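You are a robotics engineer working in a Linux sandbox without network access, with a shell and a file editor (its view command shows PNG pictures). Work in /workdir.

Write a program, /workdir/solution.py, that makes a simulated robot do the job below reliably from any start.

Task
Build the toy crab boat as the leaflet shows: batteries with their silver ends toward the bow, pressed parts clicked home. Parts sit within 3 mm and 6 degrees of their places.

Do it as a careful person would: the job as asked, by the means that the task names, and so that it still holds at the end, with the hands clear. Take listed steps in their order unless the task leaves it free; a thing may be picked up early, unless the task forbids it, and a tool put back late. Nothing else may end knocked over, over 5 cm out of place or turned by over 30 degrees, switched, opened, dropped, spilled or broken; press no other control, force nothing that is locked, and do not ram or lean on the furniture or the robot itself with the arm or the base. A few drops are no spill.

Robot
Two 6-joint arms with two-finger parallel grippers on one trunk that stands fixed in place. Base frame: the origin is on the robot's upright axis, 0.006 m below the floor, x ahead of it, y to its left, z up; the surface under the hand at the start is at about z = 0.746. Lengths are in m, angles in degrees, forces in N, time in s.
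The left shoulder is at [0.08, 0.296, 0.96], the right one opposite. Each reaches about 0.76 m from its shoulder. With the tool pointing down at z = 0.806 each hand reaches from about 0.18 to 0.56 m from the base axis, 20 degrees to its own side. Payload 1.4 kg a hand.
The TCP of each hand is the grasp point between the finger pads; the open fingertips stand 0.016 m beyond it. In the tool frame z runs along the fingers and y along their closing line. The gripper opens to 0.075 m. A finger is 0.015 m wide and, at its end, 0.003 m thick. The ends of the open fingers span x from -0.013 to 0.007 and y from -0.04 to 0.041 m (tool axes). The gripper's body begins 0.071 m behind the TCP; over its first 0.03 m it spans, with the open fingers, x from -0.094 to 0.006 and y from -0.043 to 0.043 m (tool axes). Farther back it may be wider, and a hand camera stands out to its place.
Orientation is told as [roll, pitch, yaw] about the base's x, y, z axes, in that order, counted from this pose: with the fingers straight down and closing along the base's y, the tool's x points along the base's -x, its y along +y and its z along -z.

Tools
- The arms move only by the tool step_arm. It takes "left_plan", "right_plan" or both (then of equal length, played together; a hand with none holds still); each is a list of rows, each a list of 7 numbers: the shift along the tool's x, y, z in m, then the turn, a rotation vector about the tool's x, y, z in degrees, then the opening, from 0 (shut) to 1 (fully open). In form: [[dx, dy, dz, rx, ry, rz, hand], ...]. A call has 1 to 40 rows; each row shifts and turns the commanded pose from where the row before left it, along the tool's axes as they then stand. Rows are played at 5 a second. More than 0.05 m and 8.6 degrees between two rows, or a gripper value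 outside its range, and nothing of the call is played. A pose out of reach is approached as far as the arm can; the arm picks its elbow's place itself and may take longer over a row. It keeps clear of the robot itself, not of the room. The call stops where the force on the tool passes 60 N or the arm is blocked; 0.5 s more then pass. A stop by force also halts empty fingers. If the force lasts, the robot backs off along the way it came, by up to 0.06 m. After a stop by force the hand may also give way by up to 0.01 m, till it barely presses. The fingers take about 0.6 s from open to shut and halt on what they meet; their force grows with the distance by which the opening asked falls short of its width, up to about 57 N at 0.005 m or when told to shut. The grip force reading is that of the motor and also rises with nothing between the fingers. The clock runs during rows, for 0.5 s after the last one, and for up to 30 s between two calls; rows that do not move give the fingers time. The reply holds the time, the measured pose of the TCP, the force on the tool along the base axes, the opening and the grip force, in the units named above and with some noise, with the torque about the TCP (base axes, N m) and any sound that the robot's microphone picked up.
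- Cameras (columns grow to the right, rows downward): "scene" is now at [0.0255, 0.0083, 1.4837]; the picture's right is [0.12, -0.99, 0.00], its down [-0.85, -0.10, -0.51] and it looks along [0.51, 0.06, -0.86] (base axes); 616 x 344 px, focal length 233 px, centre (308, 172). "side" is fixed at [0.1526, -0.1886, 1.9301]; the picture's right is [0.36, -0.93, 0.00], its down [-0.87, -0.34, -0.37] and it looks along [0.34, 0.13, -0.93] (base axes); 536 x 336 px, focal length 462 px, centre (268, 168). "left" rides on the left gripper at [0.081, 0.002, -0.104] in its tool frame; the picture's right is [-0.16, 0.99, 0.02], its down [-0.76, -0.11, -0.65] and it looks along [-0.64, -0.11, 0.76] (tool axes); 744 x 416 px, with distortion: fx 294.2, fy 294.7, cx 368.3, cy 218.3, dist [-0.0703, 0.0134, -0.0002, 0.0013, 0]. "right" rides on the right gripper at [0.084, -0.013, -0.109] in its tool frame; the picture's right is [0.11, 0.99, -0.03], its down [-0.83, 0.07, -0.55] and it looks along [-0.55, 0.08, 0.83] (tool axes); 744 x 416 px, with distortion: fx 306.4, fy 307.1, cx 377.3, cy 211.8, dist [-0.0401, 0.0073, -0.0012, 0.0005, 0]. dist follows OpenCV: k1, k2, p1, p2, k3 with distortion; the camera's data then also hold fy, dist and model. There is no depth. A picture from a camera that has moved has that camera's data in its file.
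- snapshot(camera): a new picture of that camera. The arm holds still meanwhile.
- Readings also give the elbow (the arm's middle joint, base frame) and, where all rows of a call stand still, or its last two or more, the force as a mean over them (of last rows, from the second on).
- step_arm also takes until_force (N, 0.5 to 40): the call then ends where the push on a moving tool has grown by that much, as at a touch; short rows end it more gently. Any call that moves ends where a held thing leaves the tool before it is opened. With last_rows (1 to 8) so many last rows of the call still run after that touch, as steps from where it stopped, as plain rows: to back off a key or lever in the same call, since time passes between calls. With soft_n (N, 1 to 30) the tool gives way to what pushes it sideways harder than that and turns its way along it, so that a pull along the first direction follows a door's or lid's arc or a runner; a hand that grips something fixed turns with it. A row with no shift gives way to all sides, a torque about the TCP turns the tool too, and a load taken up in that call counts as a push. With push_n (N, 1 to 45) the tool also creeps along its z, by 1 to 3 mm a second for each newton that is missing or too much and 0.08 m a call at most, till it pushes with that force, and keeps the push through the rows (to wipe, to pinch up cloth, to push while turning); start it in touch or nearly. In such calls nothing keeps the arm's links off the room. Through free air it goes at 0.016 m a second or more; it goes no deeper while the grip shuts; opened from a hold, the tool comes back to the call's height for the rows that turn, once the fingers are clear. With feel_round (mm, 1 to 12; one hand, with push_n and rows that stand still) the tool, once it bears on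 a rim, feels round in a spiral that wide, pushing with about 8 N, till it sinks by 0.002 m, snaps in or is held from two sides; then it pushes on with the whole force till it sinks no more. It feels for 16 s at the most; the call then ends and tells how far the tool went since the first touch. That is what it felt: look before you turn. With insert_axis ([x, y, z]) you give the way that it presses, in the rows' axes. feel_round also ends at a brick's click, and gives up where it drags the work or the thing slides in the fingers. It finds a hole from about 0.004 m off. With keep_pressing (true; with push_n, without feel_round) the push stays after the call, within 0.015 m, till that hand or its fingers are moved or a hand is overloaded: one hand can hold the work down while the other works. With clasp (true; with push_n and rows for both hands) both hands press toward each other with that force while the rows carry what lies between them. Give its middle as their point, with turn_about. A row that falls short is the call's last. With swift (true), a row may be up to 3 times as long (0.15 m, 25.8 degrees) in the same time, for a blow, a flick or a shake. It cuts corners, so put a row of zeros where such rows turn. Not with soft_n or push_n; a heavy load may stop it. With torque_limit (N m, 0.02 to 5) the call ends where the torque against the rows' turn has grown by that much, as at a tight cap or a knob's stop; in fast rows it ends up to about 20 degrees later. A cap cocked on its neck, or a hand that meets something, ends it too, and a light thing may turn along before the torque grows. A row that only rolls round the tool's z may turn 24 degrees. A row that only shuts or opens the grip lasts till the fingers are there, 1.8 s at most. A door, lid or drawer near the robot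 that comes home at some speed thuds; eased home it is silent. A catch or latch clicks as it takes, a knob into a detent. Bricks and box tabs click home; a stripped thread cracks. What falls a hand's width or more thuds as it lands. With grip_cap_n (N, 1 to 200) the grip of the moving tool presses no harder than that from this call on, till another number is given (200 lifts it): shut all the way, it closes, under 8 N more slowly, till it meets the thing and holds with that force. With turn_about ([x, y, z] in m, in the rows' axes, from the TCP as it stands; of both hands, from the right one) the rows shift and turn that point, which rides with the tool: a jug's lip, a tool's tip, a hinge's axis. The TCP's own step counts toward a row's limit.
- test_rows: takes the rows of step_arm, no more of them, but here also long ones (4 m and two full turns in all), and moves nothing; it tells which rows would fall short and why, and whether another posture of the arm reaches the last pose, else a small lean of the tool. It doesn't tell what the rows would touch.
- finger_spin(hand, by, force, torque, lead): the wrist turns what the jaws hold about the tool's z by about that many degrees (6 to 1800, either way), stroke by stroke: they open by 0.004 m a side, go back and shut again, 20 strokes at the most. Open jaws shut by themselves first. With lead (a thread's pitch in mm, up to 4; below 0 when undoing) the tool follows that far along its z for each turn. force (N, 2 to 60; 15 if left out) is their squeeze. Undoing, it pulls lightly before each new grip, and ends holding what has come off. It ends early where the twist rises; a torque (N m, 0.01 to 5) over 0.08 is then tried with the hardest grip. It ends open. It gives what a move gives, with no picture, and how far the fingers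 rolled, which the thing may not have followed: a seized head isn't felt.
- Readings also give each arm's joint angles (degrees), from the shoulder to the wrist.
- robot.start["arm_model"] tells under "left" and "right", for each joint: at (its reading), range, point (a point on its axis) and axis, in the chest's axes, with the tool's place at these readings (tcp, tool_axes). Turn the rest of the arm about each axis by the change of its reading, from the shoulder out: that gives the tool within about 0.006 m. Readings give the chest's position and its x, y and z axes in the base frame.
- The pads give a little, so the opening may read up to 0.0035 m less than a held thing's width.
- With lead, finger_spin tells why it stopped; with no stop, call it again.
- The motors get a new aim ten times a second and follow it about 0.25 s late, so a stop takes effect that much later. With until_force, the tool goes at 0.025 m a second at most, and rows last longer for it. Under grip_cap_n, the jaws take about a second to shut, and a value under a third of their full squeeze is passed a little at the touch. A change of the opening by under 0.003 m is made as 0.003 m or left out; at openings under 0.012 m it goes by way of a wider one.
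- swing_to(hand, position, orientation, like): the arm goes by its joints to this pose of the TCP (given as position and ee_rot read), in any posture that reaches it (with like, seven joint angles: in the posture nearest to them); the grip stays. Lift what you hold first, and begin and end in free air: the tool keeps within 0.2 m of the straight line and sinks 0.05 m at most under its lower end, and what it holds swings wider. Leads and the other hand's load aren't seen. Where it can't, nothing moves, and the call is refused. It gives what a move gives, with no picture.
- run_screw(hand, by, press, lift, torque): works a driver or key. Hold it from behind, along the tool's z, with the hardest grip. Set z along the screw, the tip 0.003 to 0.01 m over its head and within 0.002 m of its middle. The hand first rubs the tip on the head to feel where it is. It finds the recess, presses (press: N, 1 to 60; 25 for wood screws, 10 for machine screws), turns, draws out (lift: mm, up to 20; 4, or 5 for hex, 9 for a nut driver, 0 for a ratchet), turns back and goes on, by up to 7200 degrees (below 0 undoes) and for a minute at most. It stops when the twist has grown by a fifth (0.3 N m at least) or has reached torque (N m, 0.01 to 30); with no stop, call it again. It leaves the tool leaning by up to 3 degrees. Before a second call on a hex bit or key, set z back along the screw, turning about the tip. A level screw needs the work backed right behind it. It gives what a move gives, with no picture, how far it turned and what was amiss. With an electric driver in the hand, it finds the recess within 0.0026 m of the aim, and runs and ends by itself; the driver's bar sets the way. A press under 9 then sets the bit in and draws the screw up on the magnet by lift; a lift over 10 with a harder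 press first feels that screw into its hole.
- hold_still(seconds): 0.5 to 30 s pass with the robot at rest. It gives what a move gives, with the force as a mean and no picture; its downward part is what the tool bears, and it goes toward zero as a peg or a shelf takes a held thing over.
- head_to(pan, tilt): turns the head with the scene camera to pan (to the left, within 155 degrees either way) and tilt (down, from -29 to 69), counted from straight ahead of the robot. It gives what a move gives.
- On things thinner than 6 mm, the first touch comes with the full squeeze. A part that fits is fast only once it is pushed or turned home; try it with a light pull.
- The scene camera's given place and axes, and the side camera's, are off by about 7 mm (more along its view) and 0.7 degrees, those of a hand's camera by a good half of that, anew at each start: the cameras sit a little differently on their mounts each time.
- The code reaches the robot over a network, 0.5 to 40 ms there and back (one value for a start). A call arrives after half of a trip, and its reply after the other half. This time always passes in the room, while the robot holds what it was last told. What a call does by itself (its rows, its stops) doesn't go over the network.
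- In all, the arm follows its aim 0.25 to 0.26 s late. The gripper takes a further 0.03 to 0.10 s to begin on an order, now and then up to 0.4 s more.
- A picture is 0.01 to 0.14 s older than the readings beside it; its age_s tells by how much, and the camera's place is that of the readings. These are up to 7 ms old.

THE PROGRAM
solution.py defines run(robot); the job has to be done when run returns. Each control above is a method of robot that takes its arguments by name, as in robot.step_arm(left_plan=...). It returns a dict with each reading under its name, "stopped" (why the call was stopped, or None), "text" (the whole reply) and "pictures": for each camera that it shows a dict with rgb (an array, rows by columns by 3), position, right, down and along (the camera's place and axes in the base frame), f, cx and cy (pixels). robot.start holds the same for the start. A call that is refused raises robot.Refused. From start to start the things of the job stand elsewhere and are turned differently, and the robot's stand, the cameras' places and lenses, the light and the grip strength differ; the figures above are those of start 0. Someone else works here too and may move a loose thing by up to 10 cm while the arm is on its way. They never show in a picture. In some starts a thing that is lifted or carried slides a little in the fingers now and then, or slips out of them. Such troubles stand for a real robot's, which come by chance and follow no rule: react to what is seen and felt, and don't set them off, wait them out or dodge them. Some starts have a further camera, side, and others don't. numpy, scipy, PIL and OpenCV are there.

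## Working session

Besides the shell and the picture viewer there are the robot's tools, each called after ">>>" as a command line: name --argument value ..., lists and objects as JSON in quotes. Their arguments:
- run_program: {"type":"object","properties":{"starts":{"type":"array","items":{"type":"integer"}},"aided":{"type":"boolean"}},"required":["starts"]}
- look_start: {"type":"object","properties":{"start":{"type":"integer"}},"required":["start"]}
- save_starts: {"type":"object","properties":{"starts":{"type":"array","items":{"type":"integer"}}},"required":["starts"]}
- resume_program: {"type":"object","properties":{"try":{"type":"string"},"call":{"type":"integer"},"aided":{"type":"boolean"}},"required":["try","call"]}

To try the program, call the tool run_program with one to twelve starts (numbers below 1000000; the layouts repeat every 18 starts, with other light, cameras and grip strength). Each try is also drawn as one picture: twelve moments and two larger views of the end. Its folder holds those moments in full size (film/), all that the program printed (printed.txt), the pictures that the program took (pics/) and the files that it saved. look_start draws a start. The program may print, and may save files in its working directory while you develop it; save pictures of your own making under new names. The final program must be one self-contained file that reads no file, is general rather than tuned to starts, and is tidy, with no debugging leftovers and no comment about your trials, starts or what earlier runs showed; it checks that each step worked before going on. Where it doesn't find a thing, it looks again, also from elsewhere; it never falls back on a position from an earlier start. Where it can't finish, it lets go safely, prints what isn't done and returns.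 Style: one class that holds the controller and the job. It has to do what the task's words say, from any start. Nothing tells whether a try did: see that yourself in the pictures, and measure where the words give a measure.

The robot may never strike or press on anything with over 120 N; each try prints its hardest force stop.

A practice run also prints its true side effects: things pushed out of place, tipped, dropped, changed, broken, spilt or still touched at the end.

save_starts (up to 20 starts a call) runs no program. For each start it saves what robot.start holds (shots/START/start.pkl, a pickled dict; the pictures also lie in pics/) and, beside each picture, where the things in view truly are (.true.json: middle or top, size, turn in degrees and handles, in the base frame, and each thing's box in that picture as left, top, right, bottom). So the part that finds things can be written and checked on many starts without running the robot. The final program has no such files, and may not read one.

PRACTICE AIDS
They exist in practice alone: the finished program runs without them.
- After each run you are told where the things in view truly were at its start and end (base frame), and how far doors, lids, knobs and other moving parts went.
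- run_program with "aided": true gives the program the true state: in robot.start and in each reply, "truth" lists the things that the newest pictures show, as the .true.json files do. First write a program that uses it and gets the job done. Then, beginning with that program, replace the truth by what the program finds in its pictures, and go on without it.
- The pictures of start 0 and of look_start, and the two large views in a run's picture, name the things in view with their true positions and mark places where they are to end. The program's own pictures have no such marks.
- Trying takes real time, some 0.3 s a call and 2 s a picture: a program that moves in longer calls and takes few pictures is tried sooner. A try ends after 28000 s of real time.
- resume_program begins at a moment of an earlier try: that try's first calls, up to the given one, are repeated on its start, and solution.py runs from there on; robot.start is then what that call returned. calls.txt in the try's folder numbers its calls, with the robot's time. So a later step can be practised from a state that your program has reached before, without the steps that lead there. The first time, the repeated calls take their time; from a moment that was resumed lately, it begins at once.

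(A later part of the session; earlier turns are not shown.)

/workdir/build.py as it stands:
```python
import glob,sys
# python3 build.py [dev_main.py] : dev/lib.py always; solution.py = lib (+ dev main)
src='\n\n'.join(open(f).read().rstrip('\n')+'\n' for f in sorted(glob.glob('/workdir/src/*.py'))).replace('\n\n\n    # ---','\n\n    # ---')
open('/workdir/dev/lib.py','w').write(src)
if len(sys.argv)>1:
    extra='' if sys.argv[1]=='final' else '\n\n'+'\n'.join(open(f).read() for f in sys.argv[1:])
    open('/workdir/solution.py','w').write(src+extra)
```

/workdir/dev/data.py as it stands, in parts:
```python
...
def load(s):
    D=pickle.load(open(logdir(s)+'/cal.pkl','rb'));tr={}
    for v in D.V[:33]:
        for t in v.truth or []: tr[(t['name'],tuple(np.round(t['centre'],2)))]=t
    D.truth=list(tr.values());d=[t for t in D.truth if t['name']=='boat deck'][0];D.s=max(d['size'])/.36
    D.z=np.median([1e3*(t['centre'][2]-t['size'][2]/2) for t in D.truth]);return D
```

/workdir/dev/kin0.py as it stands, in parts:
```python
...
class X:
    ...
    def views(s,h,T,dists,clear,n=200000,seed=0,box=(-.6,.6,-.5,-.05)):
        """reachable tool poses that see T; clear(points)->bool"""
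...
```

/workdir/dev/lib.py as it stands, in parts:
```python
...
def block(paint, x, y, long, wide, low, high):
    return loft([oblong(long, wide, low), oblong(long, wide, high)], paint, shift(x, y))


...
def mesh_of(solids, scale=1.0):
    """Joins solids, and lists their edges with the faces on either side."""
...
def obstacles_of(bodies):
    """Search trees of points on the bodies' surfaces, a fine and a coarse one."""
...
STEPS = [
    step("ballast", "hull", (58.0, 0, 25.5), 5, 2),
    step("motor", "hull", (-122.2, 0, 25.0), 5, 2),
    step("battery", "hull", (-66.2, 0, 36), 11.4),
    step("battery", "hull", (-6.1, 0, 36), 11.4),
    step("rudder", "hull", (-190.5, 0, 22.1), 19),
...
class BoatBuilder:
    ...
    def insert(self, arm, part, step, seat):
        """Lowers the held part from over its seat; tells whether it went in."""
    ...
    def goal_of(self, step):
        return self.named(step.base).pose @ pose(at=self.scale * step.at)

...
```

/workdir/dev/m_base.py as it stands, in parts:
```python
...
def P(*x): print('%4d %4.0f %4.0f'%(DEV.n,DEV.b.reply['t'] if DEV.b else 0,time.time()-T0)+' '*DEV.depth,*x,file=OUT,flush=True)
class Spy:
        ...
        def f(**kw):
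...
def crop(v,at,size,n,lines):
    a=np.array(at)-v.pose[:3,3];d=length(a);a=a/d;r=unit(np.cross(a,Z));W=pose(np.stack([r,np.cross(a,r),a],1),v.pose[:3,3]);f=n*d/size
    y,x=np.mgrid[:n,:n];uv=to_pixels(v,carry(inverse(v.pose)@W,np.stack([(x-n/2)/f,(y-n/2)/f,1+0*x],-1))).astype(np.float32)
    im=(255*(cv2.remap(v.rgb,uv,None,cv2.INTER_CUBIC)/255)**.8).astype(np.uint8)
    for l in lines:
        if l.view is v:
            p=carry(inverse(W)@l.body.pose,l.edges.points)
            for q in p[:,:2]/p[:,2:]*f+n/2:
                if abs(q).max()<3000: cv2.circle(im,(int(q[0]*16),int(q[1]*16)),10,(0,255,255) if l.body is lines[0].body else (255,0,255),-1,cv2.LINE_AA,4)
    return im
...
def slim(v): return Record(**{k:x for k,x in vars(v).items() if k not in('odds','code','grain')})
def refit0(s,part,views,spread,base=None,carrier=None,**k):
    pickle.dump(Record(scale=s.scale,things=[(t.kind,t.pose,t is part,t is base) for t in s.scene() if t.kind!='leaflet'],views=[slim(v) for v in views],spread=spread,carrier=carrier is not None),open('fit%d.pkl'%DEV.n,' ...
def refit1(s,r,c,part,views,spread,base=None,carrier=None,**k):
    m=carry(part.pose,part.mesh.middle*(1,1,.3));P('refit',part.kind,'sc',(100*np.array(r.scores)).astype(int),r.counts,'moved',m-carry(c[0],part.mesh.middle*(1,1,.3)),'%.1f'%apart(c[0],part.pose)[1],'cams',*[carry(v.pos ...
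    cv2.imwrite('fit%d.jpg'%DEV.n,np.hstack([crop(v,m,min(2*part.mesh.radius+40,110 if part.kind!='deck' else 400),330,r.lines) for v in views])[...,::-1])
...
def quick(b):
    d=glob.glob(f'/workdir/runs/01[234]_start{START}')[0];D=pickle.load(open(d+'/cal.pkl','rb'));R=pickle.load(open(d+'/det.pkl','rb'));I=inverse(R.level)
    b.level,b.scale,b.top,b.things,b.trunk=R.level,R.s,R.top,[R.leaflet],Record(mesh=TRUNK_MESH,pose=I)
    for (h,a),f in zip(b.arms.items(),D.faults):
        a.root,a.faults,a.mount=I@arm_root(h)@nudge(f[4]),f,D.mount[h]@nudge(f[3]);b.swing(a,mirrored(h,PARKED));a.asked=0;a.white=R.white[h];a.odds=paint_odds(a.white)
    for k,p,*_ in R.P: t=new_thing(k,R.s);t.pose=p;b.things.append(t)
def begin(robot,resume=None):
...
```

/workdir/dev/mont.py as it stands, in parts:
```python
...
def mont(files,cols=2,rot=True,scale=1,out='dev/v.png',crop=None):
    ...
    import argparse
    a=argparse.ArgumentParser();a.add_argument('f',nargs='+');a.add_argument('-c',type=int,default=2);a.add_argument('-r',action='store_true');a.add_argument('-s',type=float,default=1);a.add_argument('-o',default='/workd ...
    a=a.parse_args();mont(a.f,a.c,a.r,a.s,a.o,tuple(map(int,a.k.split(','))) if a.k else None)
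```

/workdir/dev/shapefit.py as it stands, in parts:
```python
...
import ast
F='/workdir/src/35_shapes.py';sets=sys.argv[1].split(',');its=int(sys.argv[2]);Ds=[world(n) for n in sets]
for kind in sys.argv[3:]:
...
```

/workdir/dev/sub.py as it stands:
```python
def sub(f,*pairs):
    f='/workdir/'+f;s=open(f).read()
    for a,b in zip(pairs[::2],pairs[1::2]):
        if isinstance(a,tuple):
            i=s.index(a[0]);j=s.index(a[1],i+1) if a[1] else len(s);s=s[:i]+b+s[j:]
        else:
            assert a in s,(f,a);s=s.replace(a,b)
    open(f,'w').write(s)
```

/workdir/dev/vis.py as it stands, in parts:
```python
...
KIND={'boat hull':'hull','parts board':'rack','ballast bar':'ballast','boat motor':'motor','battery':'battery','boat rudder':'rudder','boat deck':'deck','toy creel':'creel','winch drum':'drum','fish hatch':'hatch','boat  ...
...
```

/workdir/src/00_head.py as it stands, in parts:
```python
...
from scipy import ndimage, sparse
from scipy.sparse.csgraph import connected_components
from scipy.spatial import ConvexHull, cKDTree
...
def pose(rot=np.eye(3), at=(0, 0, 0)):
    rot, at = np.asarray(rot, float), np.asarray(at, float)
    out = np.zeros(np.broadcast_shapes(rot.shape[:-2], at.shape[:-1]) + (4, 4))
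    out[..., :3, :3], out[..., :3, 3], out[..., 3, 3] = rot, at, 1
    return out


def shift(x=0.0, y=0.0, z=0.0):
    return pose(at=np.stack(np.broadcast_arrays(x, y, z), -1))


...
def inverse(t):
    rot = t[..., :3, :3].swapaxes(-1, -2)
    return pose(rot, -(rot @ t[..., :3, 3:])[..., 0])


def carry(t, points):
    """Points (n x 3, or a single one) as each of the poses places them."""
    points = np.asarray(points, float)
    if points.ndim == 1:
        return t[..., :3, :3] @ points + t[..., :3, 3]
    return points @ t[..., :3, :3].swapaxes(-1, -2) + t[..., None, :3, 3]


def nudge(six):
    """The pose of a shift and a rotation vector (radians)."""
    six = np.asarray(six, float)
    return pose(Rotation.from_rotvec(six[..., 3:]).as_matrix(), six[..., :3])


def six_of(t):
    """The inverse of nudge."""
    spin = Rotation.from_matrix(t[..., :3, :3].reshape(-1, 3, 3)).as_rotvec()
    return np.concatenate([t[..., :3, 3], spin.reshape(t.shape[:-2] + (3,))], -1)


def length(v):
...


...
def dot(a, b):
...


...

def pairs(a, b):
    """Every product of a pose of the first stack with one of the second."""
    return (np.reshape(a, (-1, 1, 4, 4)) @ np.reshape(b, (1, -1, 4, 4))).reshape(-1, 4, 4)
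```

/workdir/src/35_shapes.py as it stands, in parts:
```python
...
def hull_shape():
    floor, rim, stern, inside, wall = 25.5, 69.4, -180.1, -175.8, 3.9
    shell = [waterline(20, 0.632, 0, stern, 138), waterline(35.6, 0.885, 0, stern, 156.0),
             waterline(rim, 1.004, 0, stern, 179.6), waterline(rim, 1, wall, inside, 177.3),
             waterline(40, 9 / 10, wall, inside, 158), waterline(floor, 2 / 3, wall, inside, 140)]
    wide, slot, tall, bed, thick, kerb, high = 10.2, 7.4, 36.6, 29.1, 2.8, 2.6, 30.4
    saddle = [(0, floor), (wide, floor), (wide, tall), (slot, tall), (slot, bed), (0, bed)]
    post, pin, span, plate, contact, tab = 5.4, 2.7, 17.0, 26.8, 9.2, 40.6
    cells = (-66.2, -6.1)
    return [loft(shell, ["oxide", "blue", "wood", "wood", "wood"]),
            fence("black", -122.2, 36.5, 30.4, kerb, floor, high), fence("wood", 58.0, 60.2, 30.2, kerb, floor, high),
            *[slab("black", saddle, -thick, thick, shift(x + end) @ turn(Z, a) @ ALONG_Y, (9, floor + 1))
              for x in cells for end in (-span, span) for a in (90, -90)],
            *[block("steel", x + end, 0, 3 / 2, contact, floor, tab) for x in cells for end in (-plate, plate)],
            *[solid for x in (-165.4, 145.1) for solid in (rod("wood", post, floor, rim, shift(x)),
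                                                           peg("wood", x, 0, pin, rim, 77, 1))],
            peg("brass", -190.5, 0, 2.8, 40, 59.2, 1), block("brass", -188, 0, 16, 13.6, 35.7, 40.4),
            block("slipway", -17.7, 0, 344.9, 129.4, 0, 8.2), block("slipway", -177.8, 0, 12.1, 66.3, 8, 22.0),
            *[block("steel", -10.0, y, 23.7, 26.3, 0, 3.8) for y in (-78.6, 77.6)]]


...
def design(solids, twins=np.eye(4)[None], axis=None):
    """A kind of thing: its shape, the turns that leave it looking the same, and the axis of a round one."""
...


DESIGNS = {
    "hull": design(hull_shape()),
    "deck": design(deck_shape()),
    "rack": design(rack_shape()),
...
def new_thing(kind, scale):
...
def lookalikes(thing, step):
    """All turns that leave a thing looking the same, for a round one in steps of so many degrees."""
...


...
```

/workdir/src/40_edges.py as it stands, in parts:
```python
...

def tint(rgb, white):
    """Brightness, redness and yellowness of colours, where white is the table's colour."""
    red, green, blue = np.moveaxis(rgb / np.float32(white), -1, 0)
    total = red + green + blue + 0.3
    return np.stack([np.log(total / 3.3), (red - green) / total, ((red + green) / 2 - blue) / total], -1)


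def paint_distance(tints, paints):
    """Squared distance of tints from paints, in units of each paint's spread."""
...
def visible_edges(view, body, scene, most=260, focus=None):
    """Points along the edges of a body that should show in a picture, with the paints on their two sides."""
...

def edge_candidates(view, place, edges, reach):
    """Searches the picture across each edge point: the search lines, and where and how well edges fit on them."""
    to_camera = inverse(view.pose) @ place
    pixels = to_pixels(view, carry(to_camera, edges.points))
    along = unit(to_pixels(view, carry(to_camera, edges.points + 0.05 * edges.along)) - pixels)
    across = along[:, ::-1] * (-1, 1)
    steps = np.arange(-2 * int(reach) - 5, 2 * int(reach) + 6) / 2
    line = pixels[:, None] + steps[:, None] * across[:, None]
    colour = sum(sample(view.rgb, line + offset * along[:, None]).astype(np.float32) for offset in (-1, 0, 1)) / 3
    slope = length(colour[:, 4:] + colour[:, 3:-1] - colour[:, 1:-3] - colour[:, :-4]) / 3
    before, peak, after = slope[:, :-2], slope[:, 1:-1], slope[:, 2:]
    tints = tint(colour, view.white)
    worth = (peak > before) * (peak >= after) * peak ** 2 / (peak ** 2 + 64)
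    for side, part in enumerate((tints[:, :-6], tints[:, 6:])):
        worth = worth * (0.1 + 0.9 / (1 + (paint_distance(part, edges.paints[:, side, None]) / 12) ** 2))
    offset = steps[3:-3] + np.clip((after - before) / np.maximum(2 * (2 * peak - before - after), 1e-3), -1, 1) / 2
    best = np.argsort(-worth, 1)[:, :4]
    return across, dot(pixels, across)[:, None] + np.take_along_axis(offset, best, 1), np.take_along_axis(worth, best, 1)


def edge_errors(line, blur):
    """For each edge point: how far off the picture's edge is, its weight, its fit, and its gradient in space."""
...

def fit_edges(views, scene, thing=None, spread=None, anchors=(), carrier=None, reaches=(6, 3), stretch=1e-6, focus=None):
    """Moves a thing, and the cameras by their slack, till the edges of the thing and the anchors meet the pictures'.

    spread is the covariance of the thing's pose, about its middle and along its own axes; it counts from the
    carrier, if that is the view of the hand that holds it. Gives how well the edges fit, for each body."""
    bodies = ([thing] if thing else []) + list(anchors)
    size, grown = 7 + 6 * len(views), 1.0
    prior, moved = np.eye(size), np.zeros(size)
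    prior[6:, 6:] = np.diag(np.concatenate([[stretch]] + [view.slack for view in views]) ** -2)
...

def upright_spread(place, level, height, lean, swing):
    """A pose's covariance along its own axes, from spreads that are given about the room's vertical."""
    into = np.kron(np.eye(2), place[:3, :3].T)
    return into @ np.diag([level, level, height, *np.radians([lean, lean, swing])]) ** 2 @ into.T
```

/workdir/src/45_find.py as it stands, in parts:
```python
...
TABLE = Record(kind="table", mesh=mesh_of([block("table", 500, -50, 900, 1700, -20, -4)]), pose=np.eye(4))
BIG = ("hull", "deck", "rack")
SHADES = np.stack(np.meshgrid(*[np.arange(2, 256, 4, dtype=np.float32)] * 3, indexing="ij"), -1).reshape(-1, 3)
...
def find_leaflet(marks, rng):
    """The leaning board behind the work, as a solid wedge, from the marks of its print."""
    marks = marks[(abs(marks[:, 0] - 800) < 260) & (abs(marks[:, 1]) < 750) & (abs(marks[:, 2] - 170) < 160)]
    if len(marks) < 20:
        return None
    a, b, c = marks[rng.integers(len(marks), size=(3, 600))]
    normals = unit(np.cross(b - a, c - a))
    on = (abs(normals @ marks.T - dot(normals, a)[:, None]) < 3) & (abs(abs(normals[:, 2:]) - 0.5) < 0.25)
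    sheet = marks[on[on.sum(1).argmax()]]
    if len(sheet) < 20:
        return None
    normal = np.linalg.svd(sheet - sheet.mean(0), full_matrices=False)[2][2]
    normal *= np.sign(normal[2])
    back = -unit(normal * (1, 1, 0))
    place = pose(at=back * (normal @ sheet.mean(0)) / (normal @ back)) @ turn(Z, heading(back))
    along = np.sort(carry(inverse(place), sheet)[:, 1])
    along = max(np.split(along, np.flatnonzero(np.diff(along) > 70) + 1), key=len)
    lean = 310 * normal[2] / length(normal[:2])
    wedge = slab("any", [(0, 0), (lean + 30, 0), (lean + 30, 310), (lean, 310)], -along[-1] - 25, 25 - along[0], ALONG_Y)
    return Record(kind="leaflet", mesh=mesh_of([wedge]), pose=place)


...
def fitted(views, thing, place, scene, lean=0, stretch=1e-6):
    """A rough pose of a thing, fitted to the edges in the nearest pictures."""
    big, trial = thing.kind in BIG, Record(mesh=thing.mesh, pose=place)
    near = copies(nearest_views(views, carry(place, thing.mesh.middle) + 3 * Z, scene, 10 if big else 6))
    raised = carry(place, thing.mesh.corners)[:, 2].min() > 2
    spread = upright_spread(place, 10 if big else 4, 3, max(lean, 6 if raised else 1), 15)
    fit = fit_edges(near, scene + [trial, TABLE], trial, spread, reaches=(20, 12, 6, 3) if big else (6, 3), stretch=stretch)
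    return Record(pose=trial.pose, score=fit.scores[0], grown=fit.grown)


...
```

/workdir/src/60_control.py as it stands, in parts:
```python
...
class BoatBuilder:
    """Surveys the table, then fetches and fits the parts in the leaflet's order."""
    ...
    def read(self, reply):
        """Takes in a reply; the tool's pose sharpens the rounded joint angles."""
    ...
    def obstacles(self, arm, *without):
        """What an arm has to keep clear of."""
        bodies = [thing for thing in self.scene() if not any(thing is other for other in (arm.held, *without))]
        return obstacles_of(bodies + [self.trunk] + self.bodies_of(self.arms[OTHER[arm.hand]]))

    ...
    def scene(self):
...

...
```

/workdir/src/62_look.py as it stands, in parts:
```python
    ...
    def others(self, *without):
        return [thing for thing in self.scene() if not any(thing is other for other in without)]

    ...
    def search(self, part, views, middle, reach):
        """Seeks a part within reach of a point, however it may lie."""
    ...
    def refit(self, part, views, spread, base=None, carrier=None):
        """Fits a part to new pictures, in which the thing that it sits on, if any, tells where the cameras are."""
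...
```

```bash
cd /workdir/runs/019_start14; cat log.txt | cut -c1-220; ls | head -50 | tr '\n' ' '
```

```text
   2    3    2 ===== ballast
   2    3    3  pick ballast [ 501.8 -327.7    0.6] up[-0. -0.  1.] hd44 right c12 w55 op[70.8 61.8] tilt 21>20 to[ 559.8 -151.1   28.1]
   4    7    7   refit ballast sc [73] [150] moved [ 1.  -0.3 -0.6] 1.1 cams
  10   17   14  picked True op 54.8 32.5
  15   31   30  refit ballast sc [11 40] [180, 631] moved [-0.5  0.1 -0.4] 0.7 cams [-0.5  0.1 -0.5] [0.6 0.  0.7]
  22   36   38  refit ballast sc [11 40] [183, 605] moved [ 0.3  0.4 -1. ] 2.5 cams [-0.3  0.3 -0.6] [0.7 0.3 0.9]
  26   41   43  insert q [16.5 56.5 63.3 41.7 -0.2 -1.4]
  28   45   47   push -5.0 6 [ 0.2 -0.6  5.2  0.5  1.9  0.6] [1.3 0.9 4.2]
  29   49   52   push -5.0 18 [ 0.9 -0.6  5.1  0.5  1.8  0.6] [-0.4 -1.   3.8]
  30   53   57   push -5.0 18 [ 6.2 -4.9  5.1 -0.4  0.6  1.1] [1.5 0.8 6.4]
  30   53   57  inserted False
  33   55   60  refit ballast sc [12 28] [184, 535] moved [-3.5 -0.9 -0.8] 0.8 cams [-3.2 -0.7 -1.1] [-2.  -0.4  0.5]
  37   57   64  refit ballast sc [11 32] [227, 571] moved [-3.4 -0.  -0.3] 1.6 cams [-3.3 -0.1 -0.4] [-2.1 -0.5  0.4]
  43   64   71  settle 6 1.3
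  43   64   71  insert q [16.2 57.  62.4 41.8  0.1 -2.9]
  45   68   76   push -5.0 6 [-0.4  0.1  5.8  0.4 -0.6  0. ] [1.6 0.7 3.5]
  46   72   80   push -5.0 18 [-0.3  0.3  5.6  0.5 -0.4  0.1] [-0.6  0.3  3.5]
  47   76   86   push -5.0 18 [-1.1 -4.7  6.1 -0.6 -0.2  0. ] [0.5 0.6 4.7]
  47   76   86  inserted False
  50   78   89  refit ballast sc [12 31] [183, 605] moved [-4.  -0.8 -1.3] 1.5 cams [-3.9 -0.6 -1.3] [-2.9 -0.8  0.8]
  56   84   96  settle 6 0.5
  58   84   98  refit ballast sc [11 32] [224, 570] moved [-4.3  0.  -0.6] 1.3 cams [-3.9  0.1 -0.8] [-2.9 -0.9  0.6]
  61   88  101  insert q [16.1 57.4 61.7 42.3  0.2 -2.8]
  63   92  105   push -5.0 6 [ 0.4  1.2  0.7  1.2 -0.4 -0.2] [-1.  -0.6  1.5]
  63   92  105  inserted True
  64   93  107  push -10.0 5 [ 0.9  1.9 -0.5  1.4 -0.4 -0.2] [-0.2  1.   6.4]
  65   95  109  push -16.0 5 [ 0.5  2.9 -1.9  1.6 -0.1 -0.2] [-1.8  1.4 12.6]
  66   96  111  push -23.0 5 [ 0.8  5.4 -3.7  2.1  0.  -0.2] [-0.3  0.4 21.1]
  67   98  113  push -31.0 5 [ -0.    9.7 -11.6   3.1   0.1  -0.1] [-2.   0.4 26.1]
  68   99  116  push -40.0 5 [  0.9  10.8 -13.5   3.4   0.2   0. ] [ 1.2  1.3 33.5]
  69  102  119  push -2.0 5 [ 0.7  1.2  0.7  1.3 -0.1 -0.2] [-0.7 -0.2  3.6]
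  70  103  120  push -1.0 2 [ 0.3  1.1  0.8  1.3 -0.2 -0.2] [-2.8 -0.7  1.6]
  74  106  124  refit ballast sc [18 34] [189, 700] moved [ 1.4  0.4 -0.5] 2.1 cams [-2.4 -0.8 -0.9] [-1.6 -0.1  0.5]
  81  128  143   search 60 3 None
  85  144  160   search 140 5 None
  93  167  185   search 300 9 0.51
  93  167  185  locate True [605.7 -76.9  27.1] up[ 1.  -0.3 -0.1] hd-65
  93  167  197  pick ballast [605.7 -76.9  27.1] up[ 1.  -0.3 -0.1] hd-65 left c14 w16 op[44.2 44.2] tilt 63>63 to[372.5  54.5  30.5]
  96  197  214   refit ballast sc [15] [135] moved [-0.6 -1.  -1.1] 2.0 cams
  96  197  214  picked False op 44.0 0.0
 104  230  243   search 60 3 None
 108  246  261   search 140 5 None
 116  275  291   search 300 9 None
 116  275  291  locate False [605.7 -76.9  27.1] up[ 1.  -0.3 -0.1] hd-65
 124  313  321   search 60 3 None
 128  333  337   search 140 5 0.54
 128  333  337  locate True [459.7 -75.9  10.6] up[-0.  1. -0.] hd102
 128  333  342  pick ballast [459.7 -75.9  10.6] up[-0.  1. -0.] hd102 right c4 w55 op[75. 75.] tilt 41>41 to[380.4  49.9  12.6]
 130  344  349   refit ballast sc [6] [131] moved [-0.6  1.9 -0.1] 1.0 cams
 130  344  349  picked False op 75.1 0.1
 136  363  368   search 60 3 None
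 140  376  384   search 140 5 0.38
 149  409  419   search 300 9 None
 149  409  419  locate False [459.7 -75.9  10.6] up[-0.  1. -0.] hd102
 156  442  447   search 60 3 None
 160  460  465   search 140 5 None
 168  496  502   search 300 9 0.46
 168  496  502  locate True [727.3   5.2  16.8] up[-0.3  0.7 -0.7] hd-59
 168  496  509  pick ballast [727.3   5.2  16.8] up[-0.3  0.7 -0.7] hd-59 left c9 w17 op[34.6 34.6] tilt 58>58 to[334.8  81.   26.9]
 171  520  523   refit ballast sc [18] [71] moved [-0.4  1.9 -0.5] 3.5 cams
 171  520  523  picked False op 34.0 0.1
 178  541  541   search 60 3 None
 182  555  557   search 140 5 None
 190  588  588   search 300 9 None
 190  588  588  locate False [727.3   5.2  16.8] up[-0.3  0.7 -0.7] hd-59
 196  611  608   search 60 3 None
 200  626  623   search 140 5 None
 208  651  649   search 300 9 None
 208  651  649  locate False [727.3   5.2  16.8] up[-0.3  0.7 -0.7] hd-59
 215  679  672   search 60 3 None
 219  694  689   search 140 5 None
 228  725  718   search 300 9 0.53
 228  725  718  locate True [543.1 130.6  -5.8] up[-0.5 -0.1  0.9] hd-83
 228  725  723  pick ballast [543.1 130.6  -5.8] up[-0.5 -0.1  0.9] hd-83 left c8 w25 op[53.3 53.3] tilt 42>42 to[347.   69.6  14. ]
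 230  738  731   refit ballast sc [31] [53] moved [ 0.9  3.  -0.9] 4.3 cams
 240  754  742  picked False op 52.9 0.2
 246  768  756   search 60 3 None
 250  787  774   search 140 5 0.51
 250  787  774  locate True [587.4  -8.4  69.4] up[ 0.1 -0.1  1. ] hd-128
 250  787  779  pick ballast [587.4  -8.4  69.4] up[ 0.1 -0.1  1. ] hd-128 left c12 w55 op[70.8 61.8] tilt 36>40 to[351.1  56.2   0. ]
 252  800  787   refit ballast sc [5] [169] moved [ 2.6 -1.8  0.7] 0.6 cams
 252  800  787  picked False op 71.0 0.1
 252  800  787 ===== ballast False
calls.txt ck128.pkl ck168.pkl ck2.pkl ck228.pkl ck250.pkl ck93.pkl film film.png fit130.jpg fit130.pkl fit15.jpg fit15.pkl fit171.jpg fit171.pkl fit22.jpg fit22.pkl fit230.jpg fit230.pkl fit252.jpg fit252.pkl fit33.jpg fit33.pkl fit37.jpg fit37.pkl fit4.jpg fit4.pkl fit50.jpg fit50.pkl fit58.jpg fit58.pkl fit74.jpg fit74.pkl fit96.jpg fit96.pkl log.txt pics printed.txt solution.py 
```

```bash
cd /workdir/dev; cat mont.py; cat > fm.py <<'E'
import sys,cv2,numpy as np,glob
# fm.py RUN cols n1 n2 ... : mosaic of fitN.jpg
d=glob.glob('/workdir/runs/*'+sys.argv[1])[-1];cols=int(sys.argv[2]);T=[]
for n in sys.argv[3:]:
    im=cv2.imread(f'{d}/fit{n}.jpg')
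    for i in range(im.shape[1]//330):
        t=im[:,330*i:330*i+330].copy();cv2.putText(t,n,(3,16),0,.55,(0,0,255),2);T.append(t)
T+=[0*T[0]]*(-len(T)%cols);cv2.imwrite('/workdir/dev/v.png',np.vstack([np.hstack(T[i:i+cols]) for i in range(0,len(T),cols)]))
E
python3 fm.py 019_start14 4 15 22 58 74; ls ../runs/019_start14/pics | head -20; du -sh ../runs/019_start14; df -h /workdir
```

```text
import sys
from PIL import Image
def mont(files,cols=2,rot=True,scale=1,out='dev/v.png',crop=None):
    ims=[Image.open(f).convert('RGB') if isinstance(f,str) else Image.fromarray(f) for f in files]
    if rot: ims=[m.rotate(180) for m in ims]
    if crop: ims=[m.crop(crop) for m in ims]
    ims=[m.resize((int(m.width*scale),int(m.height*scale)),Image.BICUBIC) for m in ims]
    w=max(m.width for m in ims);h=max(m.height for m in ims)
    W=Image.new('RGB',(w*cols,h*((len(ims)+cols-1)//cols)))
    for i,m in enumerate(ims): W.paste(m,((i%cols)*w,(i//cols)*h))
    W.save(out)
if __name__=='__main__':
    import argparse
    a=argparse.ArgumentParser();a.add_argument('f',nargs='+');a.add_argument('-c',type=int,default=2);a.add_argument('-r',action='store_true');a.add_argument('-s',type=float,default=1);a.add_argument('-o',default='/workdir/dev/v.png');a.add_argument('-k',default=None)
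    a=a.parse_args();mont(a.f,a.c,a.r,a.s,a.o,tuple(map(int,a.k.split(','))) if a.k else None)
000_left.json
000_left.png
000_right.json
000_right.png
000_scene.json
000_scene.png
000_side.json
000_side.png
005_right.json
005_right.png
018_right.json
018_right.png
019_left.json
019_left.png
026_right.json
026_right.png
027_left.json
027_left.png
040_right.json
040_right.png
118M	../runs/019_start14
Filesystem      Size  Used Avail Use% Mounted on
/dev/vda        252G  3.7G   78G   5% /
```

View /workdir/dev/v.png

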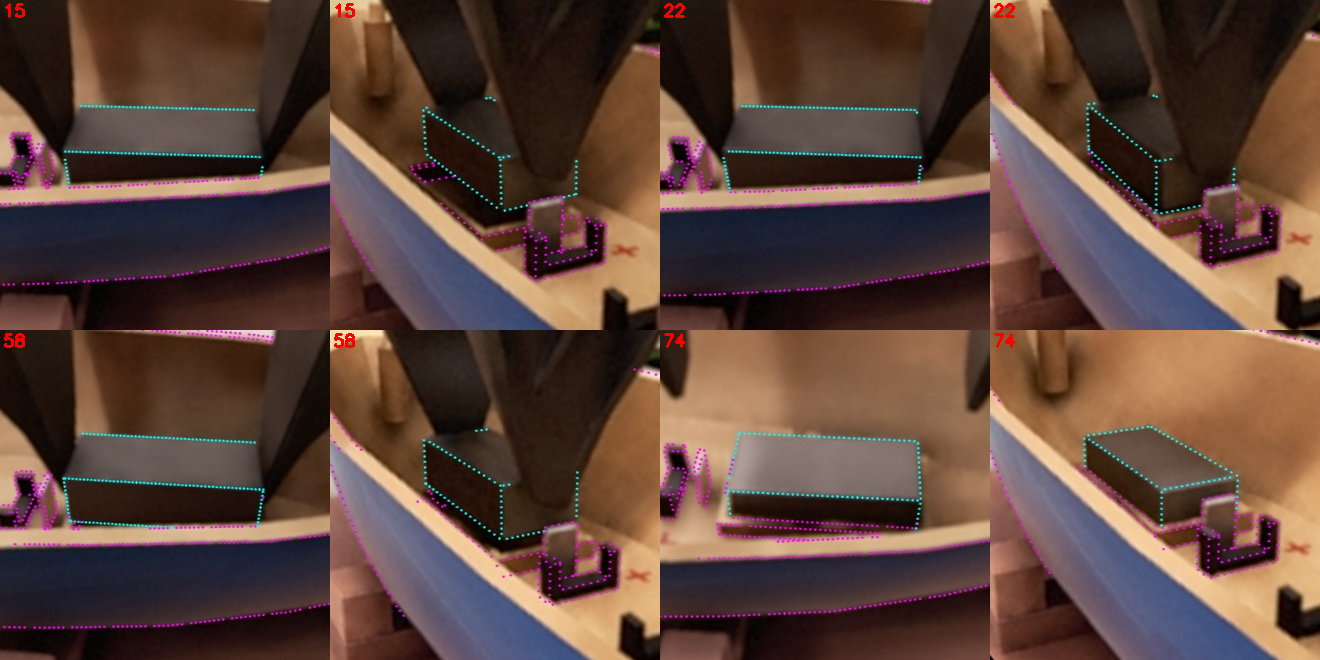

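```bash
cd /workdir/dev; cat > /tmp/a.py <<'E'
import sys;sys.path.insert(0,'/workdir/dev')
from vis import *
d='/workdir/runs/019_start14/'
a,b=[pickle.load(open(d+f'fit{n}.pkl','rb')).views[1].rgb for n in(22,58)]
g=lambda x:x.mean(2).astype(np.uint8)
mont([a,np.dstack([g(a),g(b),g(b)])],1,True,1.6,'/workdir/dev/v.png')
D=load(14)
for t in D.truth:
    if t['name'] in('boat hull',) or t['name'] not in KIND: print(t)
E
python3 /tmp/a.py
```

```text
(no output)
```

View /workdir/dev/v.png

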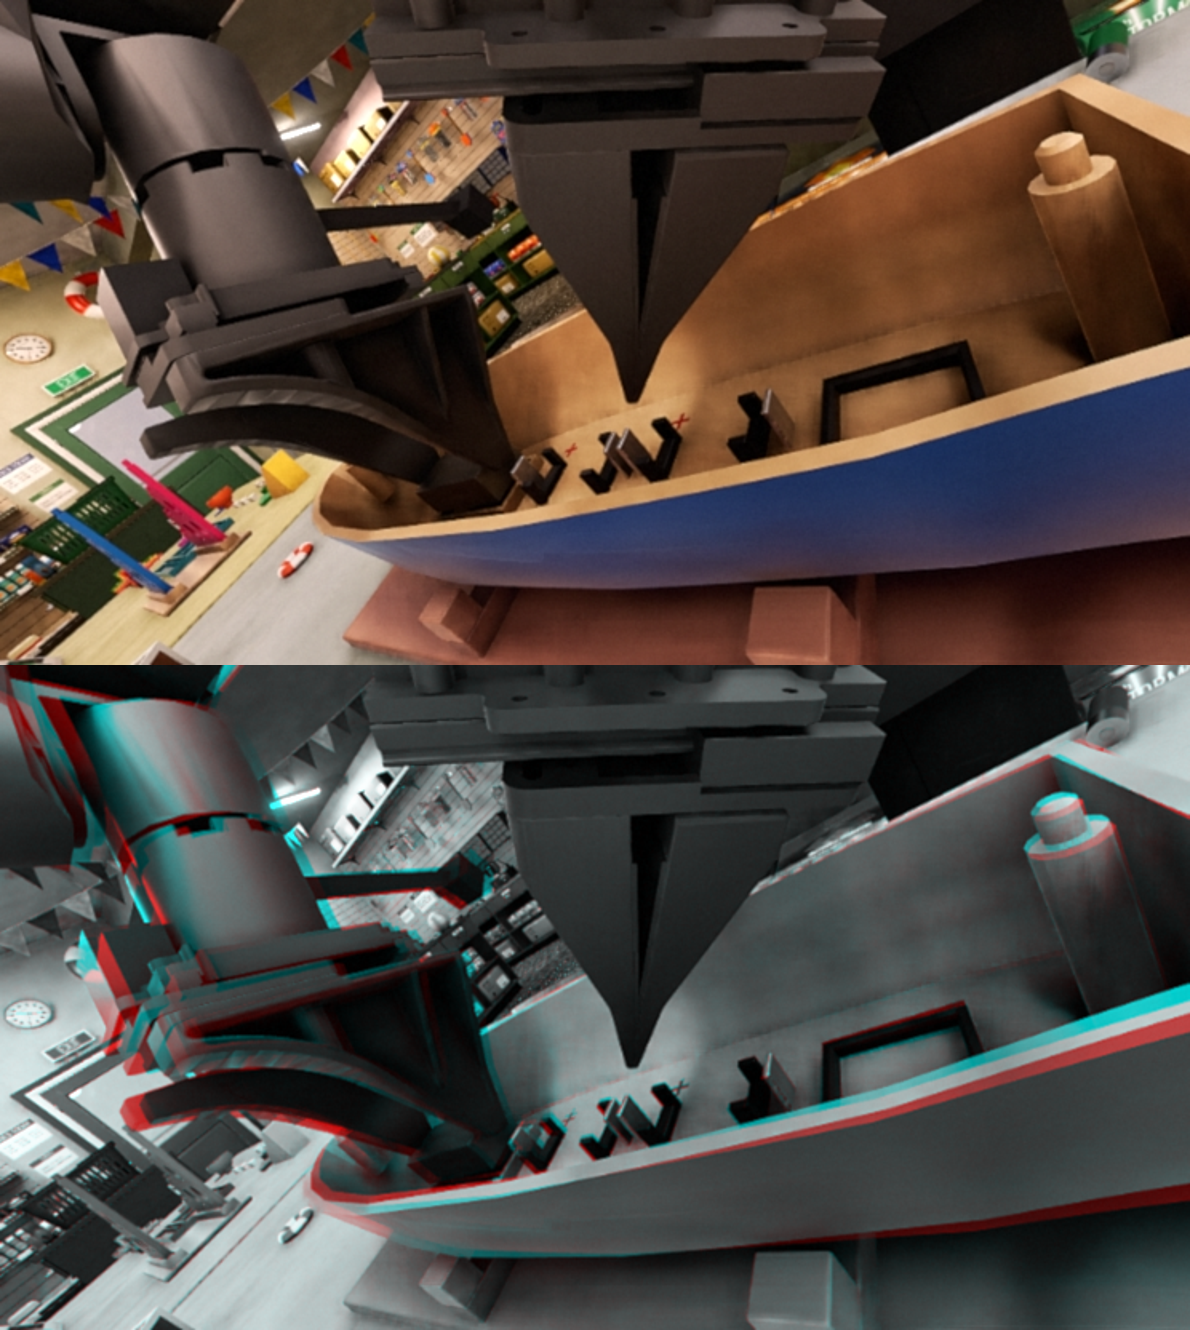

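```bash
cd /workdir/dev; cat > /tmp/e.py <<'E'
import sys;sys.path.insert(0,'/workdir/dev')
from sub import sub
sub('src/35_shapes.py',
''', block("brass", -188, 0, 16, 13.6, 35.7, 40.4),
            block("slipway", -17.7,''',''', block("brass", -188, 0, 16, 13.6, 35.7, 40.4)]


def slipway_shape():
    return [block("slipway", -17.7,''',
'''    "hull": design(hull_shape()),
''','''    "hull on slipway": design(hull_shape() + slipway_shape()),
    "hull": design(hull_shape()),
    "slipway": design(slipway_shape()),
''')
sub('src/45_find.py','BIG = ("hull", "deck", "rack")','BIG = ("hull on slipway", "hull", "slipway", "deck", "rack")')
sub('src/40_edges.py',
'def tint(rgb, white):','''# The room's light, and that light as the boat's wood throws it back.
LIGHTS = np.array([(1, 1, 1), (.8, .74, .68), (.6, .52, .42), (.45, .35, .23)])


def tint(rgb, white):''',
'def edge_candidates(view, place, edges, reach):','def edge_candidates(view, place, edges, reach, lights):',
'''    tints = tint(colour, view.white)
''','''    tints = tint(colour, view.white * lights[:, None, None])
''',
'(paint_distance(part, edges.paints[:, side, None]) / 12)','(paint_distance(part, edges.paints[:, side, None]).min(0) / 12)',
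'(tints[:, :-6], tints[:, 6:])','(tints[:, :, :-6], tints[:, :, 6:])',
('def fit_edges','def upright_spread'),'''def fit_edges(views, scene, bodies, movers, reaches=(6, 3), stretch=1e-6, focus=None, lights=LIGHTS[:1]):
    """Moves things and cameras till the edges of the bodies meet the pictures'; gives how well each body fits.

    A mover is a list of things and views that move as one, and the covariance of the first one's pose, about
    its middle and along its own axes. The first body may also grow by stretch. Of the others, only the edges
    near the focus count."""
    size, grown = 1 + 6 * len(movers), 1.0
    prior, moved = np.linalg.inv(block_diag(stretch ** 2, *[spread for _, spread in movers])), np.zeros(size)
    for reach in reaches:
        lines = []
        for view, body in itertools.product(views, bodies):
            first = body is bodies[0]
            edges = visible_edges(view, body, scene, 900 if body.mesh.radius > 90 else 300, None if first else focus)
            if len(edges.points) > 3:
                edges.points = edges.points * (grown if first else 1)
                across, spots, worth = edge_candidates(view, body.pose, edges, reach, lights)
                lines.append(Record(view=view, body=body, edges=edges, across=across, spots=spots, worth=worth, stretch=1.0))
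        for blur in np.geomspace(max(reach / 2, 1), max(reach / 5, 0.7), 5):
            normal, pull = prior.copy(), -prior @ moved
            pivots = [group[0].pose @ shift(*group[0].mesh.middle) if hasattr(group[0], "mesh") else group[0].pose
                      for group, _ in movers]
            for line in lines:
                line.error, line.weight, line.fit, local, gradient = edge_errors(line, blur)
                rows = np.zeros((len(local), size))
                if line.body is bodies[0]:
                    rows[:, 0] = dot(gradient, local - carry(inverse(line.view.pose), line.body.pose[:3, 3]))
                for number, (group, _) in enumerate(movers):
                    sign = among(line.body, group) - among(line.view, group)
                    if sign:
                        into = inverse(pivots[number]) @ line.view.pose
                        push = sign * gradient @ into[:3, :3].T
                        rows[:, 1 + 6 * number:7 + 6 * number] = np.hstack([push, np.cross(carry(into, local), push)])
                weight = line.weight / blur ** 2 / (1 + line.weight.sum() / 150)
                normal, pull = normal + rows.T @ (rows * weight[:, None]), pull + rows.T @ (weight * line.error)
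            change = np.linalg.solve(normal, pull)
            moved, grown = moved + change, grown * (1 + change[0])
            for line in lines:
                line.stretch *= 1 + change[0] * (line.body is bodies[0])
            for (group, _), pivot, step in zip(movers, pivots, nudge(change[1:].reshape(-1, 6))):
                for one in group:
                    one.pose = pivot @ step @ inverse(pivot) @ one.pose
    for group, _ in movers:
        for one in group:
            one.pose = nudge(six_of(one.pose))
    fits = [np.concatenate([[]] + [line.fit for line in lines if line.body is body]) for body in bodies]
    return Record(scores=[fit.sum() / (len(fit) + 5) for fit in fits], counts=[len(fit) for fit in fits], grown=grown, lines=lines)


def camera_movers(views):
    return [([view], np.diag(view.slack) ** 2) for view in views]


''')
sub('src/00_head.py','from scipy.sparse.csgraph','from scipy.linalg import block_diag\nfrom scipy.sparse.csgraph',
'def pairs(a, b):','''def among(thing, group):
    return any(thing is one for one in group)


def pairs(a, b):''')
sub('src/40_edges.py','''                    one.pose = pivot @ step @ inverse(pivot) @ one.pose
    for group, _ in movers:
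        for one in group:
            one.pose = nudge(six_of(one.pose))
''','''                    one.pose = nudge(six_of(pivot @ step @ inverse(pivot) @ one.pose))
''')
sub('src/45_find.py','fit = fit_edges(near, scene + [trial, TABLE], trial, spread, reaches=(20, 12, 6, 3) if big else (6, 3), stretch=stretch)',
'''fit = fit_edges(near, scene + [trial, TABLE], [trial], [([trial], spread)] + camera_movers(near),
                    (20, 12, 6, 3) if big else (6, 3), stretch, lights=LIGHTS[:4 if raised and not big else 1])''')
sub('src/60_control.py','''        bodies = [thing for thing in self.scene() if not any(thing is other for other in (arm.held, *without))]
        return obstacles_of(bodies + [self.trunk]''','''        return obstacles_of(self.others(arm.held, *without) + [self.trunk]''')
sub('src/62_look.py','if not any(thing is other for other in without)]','if not among(thing, without)]',
('    def refit',None),'''    def refit(self, part, views, spread, base=None, held=False):
        """Fits a part to new pictures, and with it the boat, which lies loose, by the base that the part goes on.

        A held part rides with the first view."""
        bodies, movers = [part], camera_movers(views) + [([part], spread)]
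        if held:
            movers[0][0].append(part)
        if base:
            bodies.append(base)
            boat = [thing for thing in self.others(part) if thing.fitted]
            movers.append((boat, upright_spread(boat[0].pose, 2, 0.4, 0.5, 0.7)))
        focus = None if part.kind in BIG else carry(part.pose, part.mesh.middle * (1, 1, 0))
        raised = carry(part.pose, part.mesh.corners)[:, 2].min() > 3
        return fit_edges(views, self.scene() + [TABLE], bodies, movers, (10, 5, 3), focus=focus, lights=LIGHTS[:4 if raised else 1])
''')
sub('src/45_find.py','mesh=mesh_of([wedge]), pose=place)','mesh=mesh_of([wedge]), pose=place, fitted=False)')
sub('dev/m_base.py','carrier=None','held=False','carrier=carrier is not None','held=held','(t.kind,t.pose,t is part,t is base)','(t.kind,t.pose,t is part,t is base,t.fitted)',
'return part.pose,[v.pose for v in views]','return part.pose,[v.pose for v in views],base and base.pose',
"for v,p in zip(views,c[1])] if base else '')","for v,p in zip(views+[base],c[1]+[c[2]])] if base else '')",
"    for k,p,*_ in R.P: t=new_thing(k,R.s);t.pose=p;b.things.append(t)","    for k,p,*_ in R.P+[('slipway',R.P[0][1])]: t=new_thing(k,R.s);t.pose=p;b.things.append(t);t.fitted=k=='hull'\n    R.leaflet.fitted=False")
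E
python3 /tmp/e.py; python3 ../build.py
cat > refit.py <<'E'
from vis import *
import re
exec(re.search(r'def crop.*?return im\n',open('/workdir/dev/m_base.py').read(),re.S).group(0))
def loadfit(run,n):
    F=pickle.load(open(glob.glob('/workdir/runs/*'+run)[-1]+f'/fit{n}.pkl','rb'));b=BoatBuilder.__new__(BoatBuilder);b.things=[];b.scale=F.scale;F.base=None
    for k,p,ip,ib,*f in F.things:
        t=new_thing(k,F.scale);t.pose=p;t.fitted=f[0] if f else k=='hull';b.things.append(t)
        if ip: F.part=t
        if ib: F.base=t
    F.b=b;F.held=getattr(F,'held',getattr(F,'carrier',0));return F
def rel(F):
    o=[six_of(inverse(F.b.goal_of(st))@F.part.pose@lookalikes(F.part,1)) for st in STEPS if st.kind==F.part.kind];o=np.vstack(o)*[1,1,1,57.3,57.3,57.3];return o[length(o).argmin()]
if __name__=='__main__':
    T=[]
    for n in sys.argv[2:]:
        F=loadfit(sys.argv[1],n);p0=[v.pose for v in F.views+[F.base] if v];t=time.time();r=F.b.refit(F.part,F.views,F.spread,F.base,F.held);m=carry(F.part.pose,F.part.mesh.middle*(1,1,.3))
        print(n,np.array(r.scores),r.counts,rel(F) if F.base else '',*[carry(v.pose@inverse(p),m)-m for v,p in zip(F.views+[F.base],p0)],'%.1fs'%(time.time()-t))
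        T+=[crop(v,m,min(2*F.part.mesh.radius+40,110 if F.part.kind!='deck' else 400),330,r.lines) for v in F.views]
    mont(T,4,False,1,'/workdir/dev/v.png')
E
python3 refit.py 019_start14 15 22 33 37 50 58 74
```

```text
15 [0.24 0.44] [180, 672] [ 0.52 -5.33  9.71 -1.46 -0.39 -0.57] [-0.41 -0.29 -0.38] [0.62 0.1  1.01] [-0.03 -0.37  0.13] 0.1s
22 [0.29 0.43] [179, 650] [-0.13  1.15  7.04 -0.15 -2.2  -2.68] [-0.33 -0.18 -0.52] [ 0.63 -0.07  1.02] [-0.04 -0.48  0.09] 0.1s
33 [0.26 0.41] [180, 557] [-5.57 -4.2   6.47 -0.86  0.49  0.79] [-0.62 -0.02 -0.33] [ 0.64 -0.15  0.66] [3.31 0.42 0.27] 0.1s
37 [0.28 0.46] [223, 628] [-0.76  1.36 10.42  0.03  0.65 -0.14] [-0.51  0.09 -0.07] [ 0.61 -0.2   0.77] [3.22 0.   0.06] 0.2s
50 [0.27 0.43] [178, 627] [ 1.92 -3.6   8.56 -0.93  0.06 -1.17] [-0.63  0.05 -0.5 ] [ 0.55 -0.22  0.84] [4.04 0.59 0.2 ] 0.2s
58 [0.29 0.44] [216, 634] [-0.76  0.82 10.21 -0.14  0.79  0.31] [-0.58  0.23 -0.2 ] [ 0.58 -0.34  0.96] [3.86 0.17 0.  ] 0.2s
74 [0.48 0.45] [189, 683] [-0.66  0.26  0.13  0.41 -0.45 -0.22] [-0.76 -0.53 -0.54] [0.38 0.16 0.75] [2.06 0.17 0.07] 0.1s
```

```bash
cd /workdir/dev; python3 - <<'E'
from sub import sub
sub('dev/m_base.py','''            for q in p[:,:2]/p[:,2:]*f+n/2:
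                if abs(q).max()<3000: cv2.circle(im,(int(q[0]*16),int(q[1]*16)),10,(0,255,255) if l.body is lines[0].body else (255,0,255),-1,cv2.LINE_AA,4)''','''            for q,w in zip(p[:,:2]/p[:,2:]*f+n/2,l.fit):
                if abs(q).max()<3000: cv2.circle(im,(int(q[0]*16),int(q[1]*16)),10,(255,0,255) if w<.25 else (0,255,255) if l.body is lines[0].body else (0,255,0),-1,cv2.LINE_AA,4)''')
E
python3 refit.py 019_start14 22 58 >/dev/null; cat > /tmp/a.py <<'E'
import sys;sys.path.insert(0,'/workdir/dev')
from refit import *
F=loadfit('019_start14',22);r=F.b.refit(F.part,F.views,F.spread,F.base,F.held);m=carry(F.part.pose,F.part.mesh.middle*(1,1,.3))
for v in F.views: print(v.white);v.rgb=(255*(v.rgb/255)**.65).astype(np.uint8)
mont([crop(v,m,110,600,r.lines) for v in F.views],2,False,1,'/workdir/dev/v.png')
E
python3 /tmp/a.py
```

```text
[191. 184. 176.]
[217. 204. 195.]
```

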